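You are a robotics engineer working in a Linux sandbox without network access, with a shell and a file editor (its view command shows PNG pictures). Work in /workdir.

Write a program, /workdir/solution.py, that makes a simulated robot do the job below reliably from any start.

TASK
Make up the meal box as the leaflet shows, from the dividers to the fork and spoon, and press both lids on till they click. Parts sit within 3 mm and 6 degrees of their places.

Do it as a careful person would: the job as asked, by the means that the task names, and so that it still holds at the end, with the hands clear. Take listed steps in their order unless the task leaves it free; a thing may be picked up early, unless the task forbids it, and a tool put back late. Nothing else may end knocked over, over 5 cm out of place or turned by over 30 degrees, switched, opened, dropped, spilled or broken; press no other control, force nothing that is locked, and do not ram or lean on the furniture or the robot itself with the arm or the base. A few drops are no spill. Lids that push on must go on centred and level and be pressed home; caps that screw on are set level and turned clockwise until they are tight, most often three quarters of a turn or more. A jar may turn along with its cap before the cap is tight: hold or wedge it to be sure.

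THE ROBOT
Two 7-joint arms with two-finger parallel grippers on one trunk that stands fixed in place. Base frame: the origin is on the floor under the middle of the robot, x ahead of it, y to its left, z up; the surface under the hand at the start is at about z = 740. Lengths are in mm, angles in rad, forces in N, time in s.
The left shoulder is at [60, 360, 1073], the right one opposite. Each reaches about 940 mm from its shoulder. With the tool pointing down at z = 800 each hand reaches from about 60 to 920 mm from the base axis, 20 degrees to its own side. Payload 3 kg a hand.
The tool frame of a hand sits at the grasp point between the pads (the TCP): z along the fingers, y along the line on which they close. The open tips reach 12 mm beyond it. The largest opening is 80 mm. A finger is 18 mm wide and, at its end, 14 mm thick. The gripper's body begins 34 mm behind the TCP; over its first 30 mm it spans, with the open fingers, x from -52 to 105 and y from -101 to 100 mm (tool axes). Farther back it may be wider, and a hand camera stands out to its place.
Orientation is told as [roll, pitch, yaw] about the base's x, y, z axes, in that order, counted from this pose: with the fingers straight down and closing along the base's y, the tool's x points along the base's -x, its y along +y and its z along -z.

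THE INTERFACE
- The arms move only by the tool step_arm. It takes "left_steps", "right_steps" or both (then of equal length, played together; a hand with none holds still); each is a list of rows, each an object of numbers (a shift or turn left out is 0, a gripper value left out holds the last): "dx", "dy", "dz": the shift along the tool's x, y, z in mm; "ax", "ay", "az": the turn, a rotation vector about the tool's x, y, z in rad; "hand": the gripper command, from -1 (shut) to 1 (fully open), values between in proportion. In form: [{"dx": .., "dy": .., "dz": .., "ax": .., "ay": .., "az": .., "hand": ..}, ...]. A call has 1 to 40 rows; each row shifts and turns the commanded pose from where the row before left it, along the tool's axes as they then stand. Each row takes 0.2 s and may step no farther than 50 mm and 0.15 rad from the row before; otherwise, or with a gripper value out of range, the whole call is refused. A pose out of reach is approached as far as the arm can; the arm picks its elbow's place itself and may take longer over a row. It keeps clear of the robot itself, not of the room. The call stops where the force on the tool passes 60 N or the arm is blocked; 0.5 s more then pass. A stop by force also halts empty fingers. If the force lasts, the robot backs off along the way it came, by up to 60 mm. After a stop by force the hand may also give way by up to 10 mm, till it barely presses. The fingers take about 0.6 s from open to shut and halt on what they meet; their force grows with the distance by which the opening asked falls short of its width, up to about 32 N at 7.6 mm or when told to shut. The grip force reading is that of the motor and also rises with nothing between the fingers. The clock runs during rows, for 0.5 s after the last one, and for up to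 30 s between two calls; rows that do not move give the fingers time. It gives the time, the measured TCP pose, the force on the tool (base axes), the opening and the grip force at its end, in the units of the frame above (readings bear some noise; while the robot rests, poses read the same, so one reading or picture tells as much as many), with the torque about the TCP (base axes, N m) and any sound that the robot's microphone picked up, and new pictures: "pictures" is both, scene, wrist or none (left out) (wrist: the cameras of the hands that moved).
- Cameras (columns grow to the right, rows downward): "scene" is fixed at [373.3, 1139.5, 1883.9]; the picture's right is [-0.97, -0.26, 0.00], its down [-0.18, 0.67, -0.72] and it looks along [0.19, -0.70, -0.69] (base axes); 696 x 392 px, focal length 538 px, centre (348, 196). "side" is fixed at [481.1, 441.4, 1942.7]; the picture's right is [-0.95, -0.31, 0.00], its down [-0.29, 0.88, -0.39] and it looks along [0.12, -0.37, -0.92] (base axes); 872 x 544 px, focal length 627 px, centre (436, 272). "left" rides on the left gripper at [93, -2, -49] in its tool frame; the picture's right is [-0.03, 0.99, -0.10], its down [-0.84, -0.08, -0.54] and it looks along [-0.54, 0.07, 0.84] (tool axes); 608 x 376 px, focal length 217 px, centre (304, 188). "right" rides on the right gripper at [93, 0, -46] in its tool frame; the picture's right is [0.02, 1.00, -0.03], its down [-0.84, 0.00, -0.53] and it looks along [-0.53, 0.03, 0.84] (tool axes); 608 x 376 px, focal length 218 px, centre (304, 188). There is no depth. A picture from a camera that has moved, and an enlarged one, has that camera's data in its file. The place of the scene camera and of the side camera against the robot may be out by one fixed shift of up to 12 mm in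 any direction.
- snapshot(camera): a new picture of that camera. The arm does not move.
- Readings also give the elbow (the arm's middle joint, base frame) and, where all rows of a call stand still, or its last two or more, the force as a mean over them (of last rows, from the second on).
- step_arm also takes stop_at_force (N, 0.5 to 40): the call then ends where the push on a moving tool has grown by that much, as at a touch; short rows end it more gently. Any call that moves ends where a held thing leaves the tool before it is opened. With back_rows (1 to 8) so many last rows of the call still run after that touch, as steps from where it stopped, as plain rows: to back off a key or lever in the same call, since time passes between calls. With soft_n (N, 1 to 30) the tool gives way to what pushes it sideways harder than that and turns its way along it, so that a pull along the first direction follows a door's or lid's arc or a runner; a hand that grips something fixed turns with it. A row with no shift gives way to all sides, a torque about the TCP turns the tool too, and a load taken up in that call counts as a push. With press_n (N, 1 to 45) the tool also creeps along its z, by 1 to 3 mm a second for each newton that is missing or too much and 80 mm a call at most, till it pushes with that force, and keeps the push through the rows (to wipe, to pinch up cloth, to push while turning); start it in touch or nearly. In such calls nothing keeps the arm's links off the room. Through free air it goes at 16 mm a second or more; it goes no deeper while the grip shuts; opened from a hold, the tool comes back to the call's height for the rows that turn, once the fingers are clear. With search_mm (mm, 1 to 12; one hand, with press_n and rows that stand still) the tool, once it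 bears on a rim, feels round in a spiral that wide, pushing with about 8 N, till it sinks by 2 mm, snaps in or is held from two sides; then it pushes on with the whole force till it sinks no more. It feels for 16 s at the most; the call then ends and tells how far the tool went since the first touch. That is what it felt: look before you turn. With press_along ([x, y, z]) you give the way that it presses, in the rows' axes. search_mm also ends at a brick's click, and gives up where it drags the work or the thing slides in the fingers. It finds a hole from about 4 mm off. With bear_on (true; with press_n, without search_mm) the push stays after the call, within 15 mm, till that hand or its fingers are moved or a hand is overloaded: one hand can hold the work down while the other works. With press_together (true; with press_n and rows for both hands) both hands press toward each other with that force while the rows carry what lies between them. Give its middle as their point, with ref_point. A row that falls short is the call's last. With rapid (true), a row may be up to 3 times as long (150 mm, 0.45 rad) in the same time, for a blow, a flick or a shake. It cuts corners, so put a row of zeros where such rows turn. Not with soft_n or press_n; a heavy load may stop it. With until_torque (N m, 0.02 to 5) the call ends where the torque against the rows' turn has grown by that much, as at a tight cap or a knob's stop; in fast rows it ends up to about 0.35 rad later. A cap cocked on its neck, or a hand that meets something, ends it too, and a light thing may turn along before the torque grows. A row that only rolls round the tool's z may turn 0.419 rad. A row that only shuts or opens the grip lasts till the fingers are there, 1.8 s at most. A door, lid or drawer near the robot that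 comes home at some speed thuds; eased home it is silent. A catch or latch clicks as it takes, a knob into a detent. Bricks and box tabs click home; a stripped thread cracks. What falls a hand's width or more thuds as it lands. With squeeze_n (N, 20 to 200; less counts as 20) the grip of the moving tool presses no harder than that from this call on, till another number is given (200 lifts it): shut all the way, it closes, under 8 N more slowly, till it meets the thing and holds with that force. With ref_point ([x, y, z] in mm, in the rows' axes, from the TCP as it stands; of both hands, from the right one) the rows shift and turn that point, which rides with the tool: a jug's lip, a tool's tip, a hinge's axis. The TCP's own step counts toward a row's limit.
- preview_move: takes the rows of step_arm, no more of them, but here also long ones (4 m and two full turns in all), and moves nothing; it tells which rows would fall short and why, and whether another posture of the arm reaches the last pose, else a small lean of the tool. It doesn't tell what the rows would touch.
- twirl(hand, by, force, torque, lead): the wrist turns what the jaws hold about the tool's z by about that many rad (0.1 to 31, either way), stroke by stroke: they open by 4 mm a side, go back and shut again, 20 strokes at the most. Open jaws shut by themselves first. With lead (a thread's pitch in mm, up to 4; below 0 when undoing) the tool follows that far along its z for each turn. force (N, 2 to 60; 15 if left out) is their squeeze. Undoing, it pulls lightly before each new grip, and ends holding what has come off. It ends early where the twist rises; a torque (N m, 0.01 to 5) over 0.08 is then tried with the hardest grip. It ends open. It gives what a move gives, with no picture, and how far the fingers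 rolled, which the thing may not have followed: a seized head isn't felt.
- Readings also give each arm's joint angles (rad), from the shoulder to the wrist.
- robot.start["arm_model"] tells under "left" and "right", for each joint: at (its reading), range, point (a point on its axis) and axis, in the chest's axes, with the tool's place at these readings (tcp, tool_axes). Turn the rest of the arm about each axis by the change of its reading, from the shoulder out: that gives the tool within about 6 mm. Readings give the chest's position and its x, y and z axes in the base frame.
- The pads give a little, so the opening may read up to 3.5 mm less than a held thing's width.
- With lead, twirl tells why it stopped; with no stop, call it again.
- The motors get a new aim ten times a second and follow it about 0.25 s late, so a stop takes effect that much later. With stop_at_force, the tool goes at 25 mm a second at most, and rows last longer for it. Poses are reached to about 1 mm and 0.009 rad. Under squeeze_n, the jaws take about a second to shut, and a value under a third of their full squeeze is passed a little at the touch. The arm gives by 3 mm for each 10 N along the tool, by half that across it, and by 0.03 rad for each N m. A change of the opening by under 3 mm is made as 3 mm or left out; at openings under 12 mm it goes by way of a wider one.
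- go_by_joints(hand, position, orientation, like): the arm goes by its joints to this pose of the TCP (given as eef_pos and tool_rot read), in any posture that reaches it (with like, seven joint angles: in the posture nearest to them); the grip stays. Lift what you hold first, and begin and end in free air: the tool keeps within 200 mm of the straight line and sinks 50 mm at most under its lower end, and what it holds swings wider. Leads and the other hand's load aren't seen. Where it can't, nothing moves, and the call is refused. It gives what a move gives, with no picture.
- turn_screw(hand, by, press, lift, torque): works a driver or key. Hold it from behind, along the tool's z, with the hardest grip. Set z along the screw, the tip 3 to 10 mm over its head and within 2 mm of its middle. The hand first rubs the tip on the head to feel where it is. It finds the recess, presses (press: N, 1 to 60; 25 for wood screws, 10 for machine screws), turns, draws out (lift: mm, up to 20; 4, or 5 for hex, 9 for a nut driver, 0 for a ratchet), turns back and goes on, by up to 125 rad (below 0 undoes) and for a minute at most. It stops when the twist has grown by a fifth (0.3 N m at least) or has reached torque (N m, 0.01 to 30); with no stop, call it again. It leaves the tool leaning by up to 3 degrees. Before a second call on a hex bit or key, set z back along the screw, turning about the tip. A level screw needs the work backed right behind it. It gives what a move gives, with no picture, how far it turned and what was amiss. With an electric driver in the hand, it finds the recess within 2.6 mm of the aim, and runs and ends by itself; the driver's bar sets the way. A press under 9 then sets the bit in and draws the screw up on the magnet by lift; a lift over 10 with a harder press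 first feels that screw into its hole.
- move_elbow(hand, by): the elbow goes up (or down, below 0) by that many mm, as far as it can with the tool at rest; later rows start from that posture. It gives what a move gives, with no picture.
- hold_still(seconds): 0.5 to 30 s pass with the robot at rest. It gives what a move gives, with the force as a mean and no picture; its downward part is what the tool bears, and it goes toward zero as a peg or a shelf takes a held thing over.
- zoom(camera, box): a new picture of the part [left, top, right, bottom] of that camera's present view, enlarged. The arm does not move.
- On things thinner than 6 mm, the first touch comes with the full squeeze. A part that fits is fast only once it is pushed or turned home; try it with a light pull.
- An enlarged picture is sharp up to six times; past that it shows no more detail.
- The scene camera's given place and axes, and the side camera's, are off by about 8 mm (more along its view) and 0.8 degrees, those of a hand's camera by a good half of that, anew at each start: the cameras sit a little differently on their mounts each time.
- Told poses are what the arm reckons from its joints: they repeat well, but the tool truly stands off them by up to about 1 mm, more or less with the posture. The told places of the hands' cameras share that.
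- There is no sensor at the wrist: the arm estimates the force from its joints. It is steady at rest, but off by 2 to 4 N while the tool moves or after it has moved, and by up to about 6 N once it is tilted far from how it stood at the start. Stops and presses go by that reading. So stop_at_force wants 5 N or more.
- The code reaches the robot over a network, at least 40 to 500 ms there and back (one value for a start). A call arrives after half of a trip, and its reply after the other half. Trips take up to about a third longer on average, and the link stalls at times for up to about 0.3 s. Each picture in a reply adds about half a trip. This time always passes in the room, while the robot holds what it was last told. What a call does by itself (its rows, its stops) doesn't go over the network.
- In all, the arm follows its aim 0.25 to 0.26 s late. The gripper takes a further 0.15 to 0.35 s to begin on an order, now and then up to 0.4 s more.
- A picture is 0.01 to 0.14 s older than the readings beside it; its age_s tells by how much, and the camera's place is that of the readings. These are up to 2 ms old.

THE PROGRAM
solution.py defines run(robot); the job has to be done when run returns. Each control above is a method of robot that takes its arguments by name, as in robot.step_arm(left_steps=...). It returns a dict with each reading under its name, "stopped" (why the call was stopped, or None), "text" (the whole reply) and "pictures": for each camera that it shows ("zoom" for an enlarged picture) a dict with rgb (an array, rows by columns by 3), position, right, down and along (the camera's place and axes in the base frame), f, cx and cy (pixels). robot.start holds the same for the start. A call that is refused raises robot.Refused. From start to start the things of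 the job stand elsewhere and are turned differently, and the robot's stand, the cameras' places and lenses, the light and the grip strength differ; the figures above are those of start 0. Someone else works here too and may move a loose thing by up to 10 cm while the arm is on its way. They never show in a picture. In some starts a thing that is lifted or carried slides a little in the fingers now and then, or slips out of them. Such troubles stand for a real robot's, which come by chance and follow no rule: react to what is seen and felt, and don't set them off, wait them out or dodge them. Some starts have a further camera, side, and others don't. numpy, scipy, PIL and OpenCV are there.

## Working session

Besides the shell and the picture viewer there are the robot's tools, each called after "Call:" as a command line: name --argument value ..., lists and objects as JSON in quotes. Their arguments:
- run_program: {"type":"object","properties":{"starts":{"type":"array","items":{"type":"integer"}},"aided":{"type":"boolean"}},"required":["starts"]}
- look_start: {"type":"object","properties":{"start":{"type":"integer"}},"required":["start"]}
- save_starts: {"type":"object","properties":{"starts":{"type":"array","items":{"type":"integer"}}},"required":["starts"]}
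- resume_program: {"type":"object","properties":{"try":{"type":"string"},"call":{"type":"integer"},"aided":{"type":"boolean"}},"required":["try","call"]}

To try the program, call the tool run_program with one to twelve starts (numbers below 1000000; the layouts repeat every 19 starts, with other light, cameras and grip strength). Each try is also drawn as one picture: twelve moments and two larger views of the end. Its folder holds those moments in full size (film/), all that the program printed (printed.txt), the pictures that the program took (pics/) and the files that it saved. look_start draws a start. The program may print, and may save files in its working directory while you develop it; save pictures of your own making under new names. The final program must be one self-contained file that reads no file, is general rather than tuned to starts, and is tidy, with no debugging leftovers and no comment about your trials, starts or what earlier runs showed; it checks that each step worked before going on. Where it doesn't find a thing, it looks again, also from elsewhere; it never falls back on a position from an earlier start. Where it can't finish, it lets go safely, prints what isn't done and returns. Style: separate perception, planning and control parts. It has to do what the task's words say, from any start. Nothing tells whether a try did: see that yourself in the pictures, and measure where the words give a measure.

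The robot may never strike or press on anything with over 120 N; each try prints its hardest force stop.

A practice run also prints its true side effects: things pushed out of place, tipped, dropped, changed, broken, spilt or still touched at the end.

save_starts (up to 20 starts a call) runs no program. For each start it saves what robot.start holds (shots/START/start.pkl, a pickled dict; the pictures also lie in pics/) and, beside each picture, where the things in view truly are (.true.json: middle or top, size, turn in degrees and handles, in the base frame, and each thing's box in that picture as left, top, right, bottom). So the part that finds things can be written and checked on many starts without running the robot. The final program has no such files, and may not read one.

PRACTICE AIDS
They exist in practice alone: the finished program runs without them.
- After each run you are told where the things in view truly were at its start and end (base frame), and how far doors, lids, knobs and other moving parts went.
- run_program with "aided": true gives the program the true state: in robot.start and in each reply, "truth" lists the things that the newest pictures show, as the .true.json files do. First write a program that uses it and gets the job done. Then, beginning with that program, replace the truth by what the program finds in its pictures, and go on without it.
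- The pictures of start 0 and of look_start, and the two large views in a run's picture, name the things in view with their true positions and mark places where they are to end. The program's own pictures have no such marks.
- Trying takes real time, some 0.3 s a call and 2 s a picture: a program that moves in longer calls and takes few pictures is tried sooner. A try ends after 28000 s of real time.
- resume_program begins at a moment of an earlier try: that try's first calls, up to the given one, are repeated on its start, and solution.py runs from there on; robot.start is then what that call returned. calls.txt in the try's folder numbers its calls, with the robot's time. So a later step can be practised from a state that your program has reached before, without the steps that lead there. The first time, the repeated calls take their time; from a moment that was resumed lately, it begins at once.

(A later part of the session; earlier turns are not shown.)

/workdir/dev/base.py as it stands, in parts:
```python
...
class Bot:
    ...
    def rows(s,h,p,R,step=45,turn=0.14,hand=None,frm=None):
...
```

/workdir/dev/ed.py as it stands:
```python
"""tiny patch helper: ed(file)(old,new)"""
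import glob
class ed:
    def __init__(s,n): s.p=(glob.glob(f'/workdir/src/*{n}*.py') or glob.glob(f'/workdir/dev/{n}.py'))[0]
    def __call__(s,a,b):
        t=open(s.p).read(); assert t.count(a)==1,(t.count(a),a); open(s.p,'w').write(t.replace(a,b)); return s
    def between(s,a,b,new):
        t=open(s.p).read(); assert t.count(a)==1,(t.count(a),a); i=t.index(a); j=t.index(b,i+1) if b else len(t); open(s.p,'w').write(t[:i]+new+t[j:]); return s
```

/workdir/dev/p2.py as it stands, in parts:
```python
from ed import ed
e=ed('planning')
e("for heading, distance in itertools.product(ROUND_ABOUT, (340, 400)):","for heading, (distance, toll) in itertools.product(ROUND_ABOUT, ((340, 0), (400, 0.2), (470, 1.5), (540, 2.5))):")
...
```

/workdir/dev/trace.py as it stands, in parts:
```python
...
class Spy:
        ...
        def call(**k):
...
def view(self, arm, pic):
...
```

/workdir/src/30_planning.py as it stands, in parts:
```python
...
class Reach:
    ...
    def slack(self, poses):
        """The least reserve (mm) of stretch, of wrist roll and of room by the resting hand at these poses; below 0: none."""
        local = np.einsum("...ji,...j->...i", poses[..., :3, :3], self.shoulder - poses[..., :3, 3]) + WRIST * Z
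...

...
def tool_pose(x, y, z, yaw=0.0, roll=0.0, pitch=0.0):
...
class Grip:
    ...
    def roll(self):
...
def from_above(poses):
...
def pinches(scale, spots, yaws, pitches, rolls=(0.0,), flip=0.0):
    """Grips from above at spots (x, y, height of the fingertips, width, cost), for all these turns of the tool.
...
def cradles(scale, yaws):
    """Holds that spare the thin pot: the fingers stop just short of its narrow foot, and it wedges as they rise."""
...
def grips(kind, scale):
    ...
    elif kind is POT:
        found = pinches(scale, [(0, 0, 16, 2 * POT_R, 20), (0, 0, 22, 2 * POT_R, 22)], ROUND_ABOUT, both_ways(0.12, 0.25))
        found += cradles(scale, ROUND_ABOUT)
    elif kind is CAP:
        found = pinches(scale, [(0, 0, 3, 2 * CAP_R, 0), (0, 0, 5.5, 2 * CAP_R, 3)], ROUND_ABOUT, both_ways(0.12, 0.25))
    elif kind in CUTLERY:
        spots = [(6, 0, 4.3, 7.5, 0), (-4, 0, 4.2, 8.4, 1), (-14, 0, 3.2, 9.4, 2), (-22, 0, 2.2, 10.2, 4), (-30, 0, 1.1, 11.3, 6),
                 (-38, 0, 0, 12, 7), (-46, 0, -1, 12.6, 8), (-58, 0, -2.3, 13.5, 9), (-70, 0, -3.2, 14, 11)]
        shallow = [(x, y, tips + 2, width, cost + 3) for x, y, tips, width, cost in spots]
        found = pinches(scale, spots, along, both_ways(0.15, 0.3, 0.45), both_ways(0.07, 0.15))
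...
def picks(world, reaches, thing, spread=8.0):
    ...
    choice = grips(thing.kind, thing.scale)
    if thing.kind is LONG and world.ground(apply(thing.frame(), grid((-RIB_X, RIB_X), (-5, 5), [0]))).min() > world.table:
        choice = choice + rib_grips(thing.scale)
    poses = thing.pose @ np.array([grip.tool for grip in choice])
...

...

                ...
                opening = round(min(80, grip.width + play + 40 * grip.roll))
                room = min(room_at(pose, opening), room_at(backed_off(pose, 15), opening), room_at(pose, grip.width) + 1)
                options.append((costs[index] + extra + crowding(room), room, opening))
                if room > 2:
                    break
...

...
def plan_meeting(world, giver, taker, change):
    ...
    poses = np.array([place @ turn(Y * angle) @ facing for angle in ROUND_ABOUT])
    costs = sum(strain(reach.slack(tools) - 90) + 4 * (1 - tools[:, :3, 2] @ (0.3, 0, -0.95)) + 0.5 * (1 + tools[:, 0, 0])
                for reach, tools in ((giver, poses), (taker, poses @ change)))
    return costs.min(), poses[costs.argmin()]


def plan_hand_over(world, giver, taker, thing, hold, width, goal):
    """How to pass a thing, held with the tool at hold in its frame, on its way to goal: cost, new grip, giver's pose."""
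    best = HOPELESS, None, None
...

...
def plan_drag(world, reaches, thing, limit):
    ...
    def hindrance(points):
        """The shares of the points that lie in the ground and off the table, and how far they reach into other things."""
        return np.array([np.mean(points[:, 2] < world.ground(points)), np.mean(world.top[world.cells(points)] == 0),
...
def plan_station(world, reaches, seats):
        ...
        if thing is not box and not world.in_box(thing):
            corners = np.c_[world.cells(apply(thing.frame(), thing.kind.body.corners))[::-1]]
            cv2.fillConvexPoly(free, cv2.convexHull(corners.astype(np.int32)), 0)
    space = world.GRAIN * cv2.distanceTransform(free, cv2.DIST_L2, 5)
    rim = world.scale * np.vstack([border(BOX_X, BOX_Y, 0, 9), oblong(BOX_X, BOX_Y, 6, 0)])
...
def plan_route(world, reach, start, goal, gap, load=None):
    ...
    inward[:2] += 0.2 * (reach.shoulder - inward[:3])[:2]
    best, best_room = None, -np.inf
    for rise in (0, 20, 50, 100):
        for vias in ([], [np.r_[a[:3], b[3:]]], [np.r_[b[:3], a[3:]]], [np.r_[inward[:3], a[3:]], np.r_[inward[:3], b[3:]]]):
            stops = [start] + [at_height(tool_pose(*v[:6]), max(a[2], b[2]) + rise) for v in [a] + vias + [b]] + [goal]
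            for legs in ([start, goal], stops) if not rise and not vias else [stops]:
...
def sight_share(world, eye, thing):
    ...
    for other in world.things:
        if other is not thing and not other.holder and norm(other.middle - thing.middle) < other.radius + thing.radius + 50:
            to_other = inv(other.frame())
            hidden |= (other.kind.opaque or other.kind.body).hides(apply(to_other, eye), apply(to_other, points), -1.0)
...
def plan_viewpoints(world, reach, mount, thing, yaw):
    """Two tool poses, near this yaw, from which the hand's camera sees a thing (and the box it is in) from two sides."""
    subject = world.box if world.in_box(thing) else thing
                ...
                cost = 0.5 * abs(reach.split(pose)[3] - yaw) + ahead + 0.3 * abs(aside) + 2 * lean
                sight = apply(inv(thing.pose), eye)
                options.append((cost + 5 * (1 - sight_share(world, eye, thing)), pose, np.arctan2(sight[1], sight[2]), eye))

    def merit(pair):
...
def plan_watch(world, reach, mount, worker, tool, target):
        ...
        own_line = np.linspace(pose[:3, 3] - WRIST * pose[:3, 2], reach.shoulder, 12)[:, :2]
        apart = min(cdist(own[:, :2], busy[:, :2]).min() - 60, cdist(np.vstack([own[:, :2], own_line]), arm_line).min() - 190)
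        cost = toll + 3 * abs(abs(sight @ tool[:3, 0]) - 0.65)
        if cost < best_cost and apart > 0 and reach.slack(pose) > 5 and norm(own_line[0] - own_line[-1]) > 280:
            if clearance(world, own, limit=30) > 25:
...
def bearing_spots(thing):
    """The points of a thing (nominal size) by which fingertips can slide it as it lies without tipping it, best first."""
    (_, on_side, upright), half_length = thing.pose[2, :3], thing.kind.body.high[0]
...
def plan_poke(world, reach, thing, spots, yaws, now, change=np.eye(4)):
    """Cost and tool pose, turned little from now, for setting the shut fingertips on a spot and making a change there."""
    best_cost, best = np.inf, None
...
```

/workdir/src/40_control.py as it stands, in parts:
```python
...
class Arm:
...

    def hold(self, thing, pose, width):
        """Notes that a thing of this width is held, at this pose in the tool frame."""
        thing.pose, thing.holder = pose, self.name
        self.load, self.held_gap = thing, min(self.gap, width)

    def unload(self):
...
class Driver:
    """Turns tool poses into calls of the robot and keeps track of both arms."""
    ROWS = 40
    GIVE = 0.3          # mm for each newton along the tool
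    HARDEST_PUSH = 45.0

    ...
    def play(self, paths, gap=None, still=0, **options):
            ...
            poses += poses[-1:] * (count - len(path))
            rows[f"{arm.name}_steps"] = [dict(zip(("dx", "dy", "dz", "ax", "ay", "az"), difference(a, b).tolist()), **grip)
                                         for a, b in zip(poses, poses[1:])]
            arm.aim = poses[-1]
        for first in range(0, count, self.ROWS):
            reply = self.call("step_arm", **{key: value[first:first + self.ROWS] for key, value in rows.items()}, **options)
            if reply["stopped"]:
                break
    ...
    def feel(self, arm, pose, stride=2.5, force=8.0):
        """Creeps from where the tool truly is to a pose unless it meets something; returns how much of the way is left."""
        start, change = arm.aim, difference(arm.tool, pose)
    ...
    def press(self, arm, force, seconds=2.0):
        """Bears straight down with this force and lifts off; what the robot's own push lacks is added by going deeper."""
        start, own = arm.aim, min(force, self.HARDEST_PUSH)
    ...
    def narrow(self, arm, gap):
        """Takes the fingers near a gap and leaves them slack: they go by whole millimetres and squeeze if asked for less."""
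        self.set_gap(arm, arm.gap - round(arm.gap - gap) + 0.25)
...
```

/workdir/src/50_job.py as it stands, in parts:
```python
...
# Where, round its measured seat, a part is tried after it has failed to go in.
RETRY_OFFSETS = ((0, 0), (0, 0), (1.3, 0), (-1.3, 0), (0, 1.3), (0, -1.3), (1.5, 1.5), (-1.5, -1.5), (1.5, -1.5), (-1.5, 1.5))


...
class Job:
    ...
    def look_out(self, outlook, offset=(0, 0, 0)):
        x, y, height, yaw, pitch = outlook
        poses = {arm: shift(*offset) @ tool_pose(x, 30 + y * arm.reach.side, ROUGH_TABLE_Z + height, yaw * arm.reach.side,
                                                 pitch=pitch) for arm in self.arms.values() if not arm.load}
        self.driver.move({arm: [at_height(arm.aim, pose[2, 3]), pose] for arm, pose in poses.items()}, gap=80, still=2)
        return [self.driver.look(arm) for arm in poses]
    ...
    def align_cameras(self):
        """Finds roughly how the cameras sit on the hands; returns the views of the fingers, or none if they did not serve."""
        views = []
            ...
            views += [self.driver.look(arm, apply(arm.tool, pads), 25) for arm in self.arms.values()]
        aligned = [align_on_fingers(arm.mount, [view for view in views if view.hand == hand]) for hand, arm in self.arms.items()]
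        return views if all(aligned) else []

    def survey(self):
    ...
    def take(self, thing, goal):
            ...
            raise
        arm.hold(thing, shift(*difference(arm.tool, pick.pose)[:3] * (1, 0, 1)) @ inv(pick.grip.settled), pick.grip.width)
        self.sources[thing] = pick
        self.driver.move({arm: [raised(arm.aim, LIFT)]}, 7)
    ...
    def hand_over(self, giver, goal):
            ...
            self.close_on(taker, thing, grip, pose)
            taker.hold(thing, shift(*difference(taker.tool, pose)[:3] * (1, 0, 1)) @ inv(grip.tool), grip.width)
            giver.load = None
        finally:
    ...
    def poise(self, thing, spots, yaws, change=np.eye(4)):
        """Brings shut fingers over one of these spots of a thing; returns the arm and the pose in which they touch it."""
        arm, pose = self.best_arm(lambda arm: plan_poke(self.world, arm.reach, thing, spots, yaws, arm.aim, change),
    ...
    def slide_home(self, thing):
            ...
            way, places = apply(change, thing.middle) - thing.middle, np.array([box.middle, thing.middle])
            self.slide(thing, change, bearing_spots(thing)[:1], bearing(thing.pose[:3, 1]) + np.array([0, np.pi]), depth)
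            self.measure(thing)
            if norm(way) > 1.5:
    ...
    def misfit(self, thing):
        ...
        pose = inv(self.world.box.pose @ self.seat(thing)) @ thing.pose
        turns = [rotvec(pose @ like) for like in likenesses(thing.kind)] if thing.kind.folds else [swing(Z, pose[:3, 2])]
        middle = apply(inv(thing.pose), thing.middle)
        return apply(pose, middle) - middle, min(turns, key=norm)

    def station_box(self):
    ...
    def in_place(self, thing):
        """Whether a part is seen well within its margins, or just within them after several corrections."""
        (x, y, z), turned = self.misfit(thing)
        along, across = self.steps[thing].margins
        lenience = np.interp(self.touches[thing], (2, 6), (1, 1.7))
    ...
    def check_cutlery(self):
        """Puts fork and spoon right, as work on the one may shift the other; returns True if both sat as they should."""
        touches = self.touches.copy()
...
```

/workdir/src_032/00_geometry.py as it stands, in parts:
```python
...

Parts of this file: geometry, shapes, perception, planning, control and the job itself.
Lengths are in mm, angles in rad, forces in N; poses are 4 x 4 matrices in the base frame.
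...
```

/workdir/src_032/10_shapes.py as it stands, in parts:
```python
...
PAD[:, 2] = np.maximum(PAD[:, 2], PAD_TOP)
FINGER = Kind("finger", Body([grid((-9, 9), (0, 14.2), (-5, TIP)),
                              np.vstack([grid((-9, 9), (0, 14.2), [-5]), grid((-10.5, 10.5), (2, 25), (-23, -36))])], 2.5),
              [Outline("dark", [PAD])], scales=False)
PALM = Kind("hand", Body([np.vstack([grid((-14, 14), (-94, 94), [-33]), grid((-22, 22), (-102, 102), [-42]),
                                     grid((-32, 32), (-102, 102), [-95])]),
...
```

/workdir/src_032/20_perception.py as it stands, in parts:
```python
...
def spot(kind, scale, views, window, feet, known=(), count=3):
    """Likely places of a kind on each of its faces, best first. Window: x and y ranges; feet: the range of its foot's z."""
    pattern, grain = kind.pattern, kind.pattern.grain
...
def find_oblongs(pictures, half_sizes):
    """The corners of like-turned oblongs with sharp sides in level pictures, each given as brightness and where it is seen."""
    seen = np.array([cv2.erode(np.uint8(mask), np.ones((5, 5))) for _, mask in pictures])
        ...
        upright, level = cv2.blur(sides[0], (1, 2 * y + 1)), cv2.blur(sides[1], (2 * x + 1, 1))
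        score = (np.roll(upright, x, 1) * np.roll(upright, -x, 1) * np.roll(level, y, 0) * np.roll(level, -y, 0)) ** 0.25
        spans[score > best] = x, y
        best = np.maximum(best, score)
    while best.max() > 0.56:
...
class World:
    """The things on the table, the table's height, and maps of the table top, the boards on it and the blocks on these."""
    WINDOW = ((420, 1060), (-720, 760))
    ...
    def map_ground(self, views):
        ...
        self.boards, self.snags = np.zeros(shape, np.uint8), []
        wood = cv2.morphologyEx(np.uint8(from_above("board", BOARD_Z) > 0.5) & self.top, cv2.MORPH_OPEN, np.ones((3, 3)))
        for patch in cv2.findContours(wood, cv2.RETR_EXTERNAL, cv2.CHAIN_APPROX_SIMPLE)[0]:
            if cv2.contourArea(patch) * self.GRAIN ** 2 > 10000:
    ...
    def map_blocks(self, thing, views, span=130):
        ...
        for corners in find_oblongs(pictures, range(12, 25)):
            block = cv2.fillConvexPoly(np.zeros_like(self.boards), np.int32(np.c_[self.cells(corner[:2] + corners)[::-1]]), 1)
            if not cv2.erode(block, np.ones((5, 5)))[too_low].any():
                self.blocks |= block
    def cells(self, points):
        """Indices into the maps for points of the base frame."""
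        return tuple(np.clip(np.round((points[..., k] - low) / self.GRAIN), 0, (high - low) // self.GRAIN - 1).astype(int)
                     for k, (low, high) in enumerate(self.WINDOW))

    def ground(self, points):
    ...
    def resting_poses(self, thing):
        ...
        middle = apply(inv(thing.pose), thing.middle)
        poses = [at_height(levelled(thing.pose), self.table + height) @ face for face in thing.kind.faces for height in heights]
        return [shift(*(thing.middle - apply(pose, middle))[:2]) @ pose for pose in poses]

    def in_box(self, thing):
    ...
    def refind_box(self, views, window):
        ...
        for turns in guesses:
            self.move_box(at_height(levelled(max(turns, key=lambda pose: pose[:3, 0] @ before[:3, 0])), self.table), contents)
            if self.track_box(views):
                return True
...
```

```bash
cd /workdir/dev && cat > p4.py <<'E'
from ed import ed
e=ed('shapes')
e('''FINGER = Kind("finger", Body([grid((-9, 9), (0, 14.2), (-5, TIP)),
                              np.vstack([grid((-9, 9), (0, 14.2), [-5]), grid((-10.5, 10.5), (2, 25), (-23, -36))])], 2.5),
              [Outline("dark", [PAD])], scales=False)''','''FINGER = Kind("finger",
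              Body([grid((-9, 9), (0, 14.2), (-5, TIP)),
                    np.vstack([grid((-9, 9), (0, 14.2), [-5]), grid((-10.5, 10.5), (2, 25), (-23, -36))])], 2.5),
              [Outline("dark", [PAD])], scales=False)''')
e=ed('perception')
e('''"""Likely places of a kind on each of its faces, best first. Window: x and y ranges; feet: the range of its foot's z."""''',
  '''"""Likely places of a kind on each of its faces, best first, within ranges of x and y (window) and of z (feet)."""''')
e('''"""The corners of like-turned oblongs with sharp sides in level pictures, each given as brightness and where it is seen."""''',
  '''"""The corners of like-turned oblongs with sharp sides in level pictures, each given as brightness and mask."""''')
e('''        score = (np.roll(upright, x, 1) * np.roll(upright, -x, 1) * np.roll(level, y, 0) * np.roll(level, -y, 0)) ** 0.25
''','''        score = (np.roll(upright, x, 1) * np.roll(upright, -x, 1)
                 * np.roll(level, y, 0) * np.roll(level, -y, 0)) ** 0.25
''')
e('''"""The things on the table, the table's height, and maps of the table top, the boards on it and the blocks on these."""''',
  '''"""The things on the table, its height, and maps of its top, the boards on it and the blocks on these."""''')
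e('''        wood = cv2.morphologyEx(np.uint8(from_above("board", BOARD_Z) > 0.5) & self.top, cv2.MORPH_OPEN, np.ones((3, 3)))
''','''        wood = np.uint8(from_above("board", BOARD_Z) > 0.5) & self.top
        wood = cv2.morphologyEx(wood, cv2.MORPH_OPEN, np.ones((3, 3)))
''')
e('''            block = cv2.fillConvexPoly(np.zeros_like(self.boards), np.int32(np.c_[self.cells(corner[:2] + corners)[::-1]]), 1)
''','''            block = self.footprint(corner[:2] + corners)
''')
e('''        return tuple(np.clip(np.round((points[..., k] - low) / self.GRAIN), 0, (high - low) // self.GRAIN - 1).astype(int)
                     for k, (low, high) in enumerate(self.WINDOW))
''','''        return tuple(np.clip(np.round((points[..., k] - low) / self.GRAIN), 0, self.top.shape[k] - 1).astype(int)
                     for k, (low, _) in enumerate(self.WINDOW))

    def footprint(self, corners):
        """A map of what lies under the convex shape with these corners."""
        hull = cv2.convexHull(np.int32(np.c_[self.cells(corners)[::-1]]))
        return cv2.fillConvexPoly(np.zeros_like(self.top), hull, 1)
''')
e('''        poses = [at_height(levelled(thing.pose), self.table + height) @ face for face in thing.kind.faces for height in heights]
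''','''        poses = [at_height(levelled(thing.pose), self.table + height) @ face
                 for face in thing.kind.faces for height in heights]
''')
e('''            self.move_box(at_height(levelled(max(turns, key=lambda pose: pose[:3, 0] @ before[:3, 0])), self.table), contents)
''','''            least_turned = max(turns, key=lambda pose: pose[:3, 0] @ before[:3, 0])
            self.move_box(at_height(levelled(least_turned), self.table), contents)
''')
e=ed('planning')
e('''"""The least reserve (mm) of stretch, of wrist roll and of room by the resting hand at these poses; below 0: none."""''',
  '''"""The least reserve (mm) of stretch, wrist roll and room by the resting hand at these tool poses."""''')
e('''        found = pinches(scale, [(0, 0, 16, 2 * POT_R, 20), (0, 0, 22, 2 * POT_R, 22)], ROUND_ABOUT, both_ways(0.12, 0.25))
        found += cradles(scale, ROUND_ABOUT)
''','''        spots = [(0, 0, 16, 2 * POT_R, 20), (0, 0, 22, 2 * POT_R, 22)]
        found = pinches(scale, spots, ROUND_ABOUT, both_ways(0.12, 0.25)) + cradles(scale, ROUND_ABOUT)
''')
e('''(-22, 0, 2.2, 10.2, 4), (-30, 0, 1.1, 11.3, 6),
                 (-38, 0, 0, 12, 7), (-46, 0, -1, 12.6, 8), (-58, 0, -2.3, 13.5, 9), (-70, 0, -3.2, 14, 11)]''',
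'''(-22, 0, 2.2, 10.2, 4),
                 (-30, 0, 1.1, 11.3, 6), (-38, 0, 0, 12, 7), (-46, 0, -1, 12.6, 8), (-58, 0, -2.3, 13.5, 9),
                 (-70, 0, -3.2, 14, 11)]''')
e('''    if thing.kind is LONG and world.ground(apply(thing.frame(), grid((-RIB_X, RIB_X), (-5, 5), [0]))).min() > world.table:
''','''    ribs = apply(thing.frame(), grid((-RIB_X, RIB_X), (-5, 5), [0]))
    if thing.kind is LONG and world.ground(ribs).min() > world.table:
''')
e('''                room = min(room_at(pose, opening), room_at(backed_off(pose, 15), opening), room_at(pose, grip.width) + 1)
''','''                room = min(room_at(pose, opening), room_at(backed_off(pose, 15), opening),
                           room_at(pose, grip.width) + 1)
''')
e('''    costs = sum(strain(reach.slack(tools) - 90) + 4 * (1 - tools[:, :3, 2] @ (0.3, 0, -0.95)) + 0.5 * (1 + tools[:, 0, 0])
                for reach, tools''','''    costs = sum(strain(reach.slack(tools) - 90) + 4 * (1 - tools[:, :3, 2] @ (0.3, 0, -0.95))
                + 0.5 * (1 + tools[:, 0, 0]) for reach, tools''')
e('''"""How to pass a thing, held with the tool at hold in its frame, on its way to goal: cost, new grip, giver's pose."""''',
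  '''"""How to pass on a thing bound for goal, with the tool at hold in its frame: cost, new grip, giver's pose."""''')
e('''"""The shares of the points that lie in the ground and off the table, and how far they reach into other things."""''',
  '''"""The shares of the points in the ground and off the table, and how far they reach into other things."""''')
e('''            corners = np.c_[world.cells(apply(thing.frame(), thing.kind.body.corners))[::-1]]
            cv2.fillConvexPoly(free, cv2.convexHull(corners.astype(np.int32)), 0)
''','''            free &= 1 - world.footprint(apply(thing.frame(), thing.kind.body.corners))
''')
e('''    best, best_room = None, -np.inf
    for rise in (0, 20, 50, 100):
        for vias in ([], [np.r_[a[:3], b[3:]]], [np.r_[b[:3], a[3:]]], [np.r_[inward[:3], a[3:]], np.r_[inward[:3], b[3:]]]):
''','''    detours = [], [np.r_[a[:3], b[3:]]], [np.r_[b[:3], a[3:]]], [np.r_[inward[:3], a[3:]], np.r_[inward[:3], b[3:]]]
    best, best_room = None, -np.inf
    for rise in (0, 20, 50, 100):
        for vias in detours:
''')
e('''        if other is not thing and not other.holder and norm(other.middle - thing.middle) < other.radius + thing.radius + 50:
''','''        near = norm(other.middle - thing.middle) < other.radius + thing.radius + 50
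        if near and other is not thing and not other.holder:
''')
e('''"""Two tool poses, near this yaw, from which the hand's camera sees a thing (and the box it is in) from two sides."""''',
  '''"""Two tool poses, near this yaw, from which the camera sees a thing (and the box it is in) from two sides."""''')
e('''                sight = apply(inv(thing.pose), eye)
                options.append((cost + 5 * (1 - sight_share(world, eye, thing)), pose, np.arctan2(sight[1], sight[2]), eye))
''','''                cost += 5 * (1 - sight_share(world, eye, thing))
                sight = apply(inv(thing.pose), eye)
                options.append((cost, pose, np.arctan2(sight[1], sight[2]), eye))
''')
e('''        apart = min(cdist(own[:, :2], busy[:, :2]).min() - 60, cdist(np.vstack([own[:, :2], own_line]), arm_line).min() - 190)
''','''        apart = min(cdist(own[:, :2], busy[:, :2]).min() - 60,
                    cdist(np.vstack([own[:, :2], own_line]), arm_line).min() - 190)
''')
e('''"""The points of a thing (nominal size) by which fingertips can slide it as it lies without tipping it, best first."""''',
  '''"""The points of a thing (nominal size) by which fingertips can slide it without tipping it, best first."""''')
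e('''"""Cost and tool pose, turned little from now, for setting the shut fingertips on a spot and making a change there."""''',
  '''"""Cost and tool pose, turned little from now, for setting shut fingertips on a spot and making a change there."""''')
e=ed('control')
e('''            rows[f"{arm.name}_steps"] = [dict(zip(("dx", "dy", "dz", "ax", "ay", "az"), difference(a, b).tolist()), **grip)
''','''            rows[f"{arm.name}_steps"] = [dict(zip(self.COLUMNS, difference(a, b).tolist()), **grip)
''')
e('''    ROWS = 40
''','''    ROWS = 40
    COLUMNS = "dx", "dy", "dz", "ax", "ay", "az"
''')
e('''            reply = self.call("step_arm", **{key: value[first:first + self.ROWS] for key, value in rows.items()}, **options)
''','''            batch = {key: value[first:first + self.ROWS] for key, value in rows.items()}
            reply = self.call("step_arm", **batch, **options)
''')
e('''"""Creeps from where the tool truly is to a pose unless it meets something; returns how much of the way is left."""''',
  '''"""Creeps from where the tool truly is to a pose unless it meets something; returns the way that is left."""''')
e('''"""Bears straight down with this force and lifts off; what the robot's own push lacks is added by going deeper."""''',
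  '''"""Bears straight down with this force and lifts off; going deeper adds what the robot's own push lacks."""''')
e('''"""Takes the fingers near a gap and leaves them slack: they go by whole millimetres and squeeze if asked for less."""''',
  '''"""Leaves the fingers slack near a gap: they go by whole millimetres and squeeze if asked for less."""''')
e=ed('job')
e('''(0, -1.3), (1.5, 1.5),''','''(0, -1.3),
                 (1.5, 1.5),''')
e('''        poses = {arm: shift(*offset) @ tool_pose(x, 30 + y * arm.reach.side, ROUGH_TABLE_Z + height, yaw * arm.reach.side,
                                                 pitch=pitch) for arm in self.arms.values() if not arm.load}
''','''        sides = {arm: arm.reach.side for arm in self.arms.values() if not arm.load}
        poses = {arm: shift(*offset) @ tool_pose(x, 30 + y * side, ROUGH_TABLE_Z + height, yaw * side, pitch=pitch)
                 for arm, side in sides.items()}
''')
e('''"""Finds roughly how the cameras sit on the hands; returns the views of the fingers, or none if they did not serve."""''',
  '''"""Finds roughly how the cameras sit on the hands; returns the views of the fingers if they served."""''')
e('''        aligned = [align_on_fingers(arm.mount, [view for view in views if view.hand == hand]) for hand, arm in self.arms.items()]
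''','''        aligned = [align_on_fingers(arm.mount, [view for view in views if view.hand == hand])
                   for hand, arm in self.arms.items()]
''')
e('''        arm.hold(thing, shift(*difference(arm.tool, pick.pose)[:3] * (1, 0, 1)) @ inv(pick.grip.settled), pick.grip.width)
''','''        arm.hold(thing, pick.grip, pick.pose)
''')
e('''            taker.hold(thing, shift(*difference(taker.tool, pose)[:3] * (1, 0, 1)) @ inv(grip.tool), grip.width)
''','''            taker.hold(thing, grip, pose)
''')
ed('control')('''    def hold(self, thing, pose, width):
        """Notes that a thing of this width is held, at this pose in the tool frame."""
        thing.pose, thing.holder = pose, self.name
        self.load, self.held_gap = thing, min(self.gap, width)
''','''    def hold(self, thing, grip, pose):
        """Notes that a thing is held in a grip, for which the tool was meant to be at this pose."""
        thing.pose = shift(*difference(self.tool, pose)[:3] * (1, 0, 1)) @ inv(grip.settled)
        thing.holder, self.load, self.held_gap = self.name, thing, min(self.gap, grip.width)
''')
e('''"""Brings shut fingers over one of these spots of a thing; returns the arm and the pose in which they touch it."""''',
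  '''"""Brings shut fingers over one of these spots of a thing; returns the arm and its pose at the touch."""''')
e('''            self.slide(thing, change, bearing_spots(thing)[:1], bearing(thing.pose[:3, 1]) + np.array([0, np.pi]), depth)
''','''            across = bearing(thing.pose[:3, 1])
            self.slide(thing, change, bearing_spots(thing)[:1], (across, across + np.pi), depth)
''')
e('''        turns = [rotvec(pose @ like) for like in likenesses(thing.kind)] if thing.kind.folds else [swing(Z, pose[:3, 2])]
        middle = apply(inv(thing.pose), thing.middle)
        return apply(pose, middle) - middle, min(turns, key=norm)
''','''        turned = min((rotvec(pose @ like) for like in likenesses(thing.kind)), key=norm)
        middle = apply(inv(thing.pose), thing.middle)
        return apply(pose, middle) - middle, turned if thing.kind.folds else swing(Z, pose[:3, 2])
''')
e('''"""Puts fork and spoon right, as work on the one may shift the other; returns True if both sat as they should."""''',
  '''"""Puts fork and spoon right, as work on the one may shift the other; returns True if both sat well."""''')
e('''        (x, y, z), turned = self.misfit(thing)
        fast =''','''        (x, y, z), _ = self.misfit(thing)
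        fast =''')
E
python3 p4.py && cd .. && awk 'length>120{print FILENAME":"FNR":"length": "$0}' src/*.py; python3 dev/build.py dev/trace.py && python3 -c "import solution" && cat dev/build.py
```

```text
2457 lines
import glob,sys
s=''.join(open(f).read() for f in sorted(glob.glob('/workdir/src/*.py')))
for extra in sys.argv[1:]: s+='\n\n'+open(extra).read()
open('/workdir/solution.py','w').write(s); compile(s,'solution.py','exec'); print(len(s.splitlines()),'lines')
```

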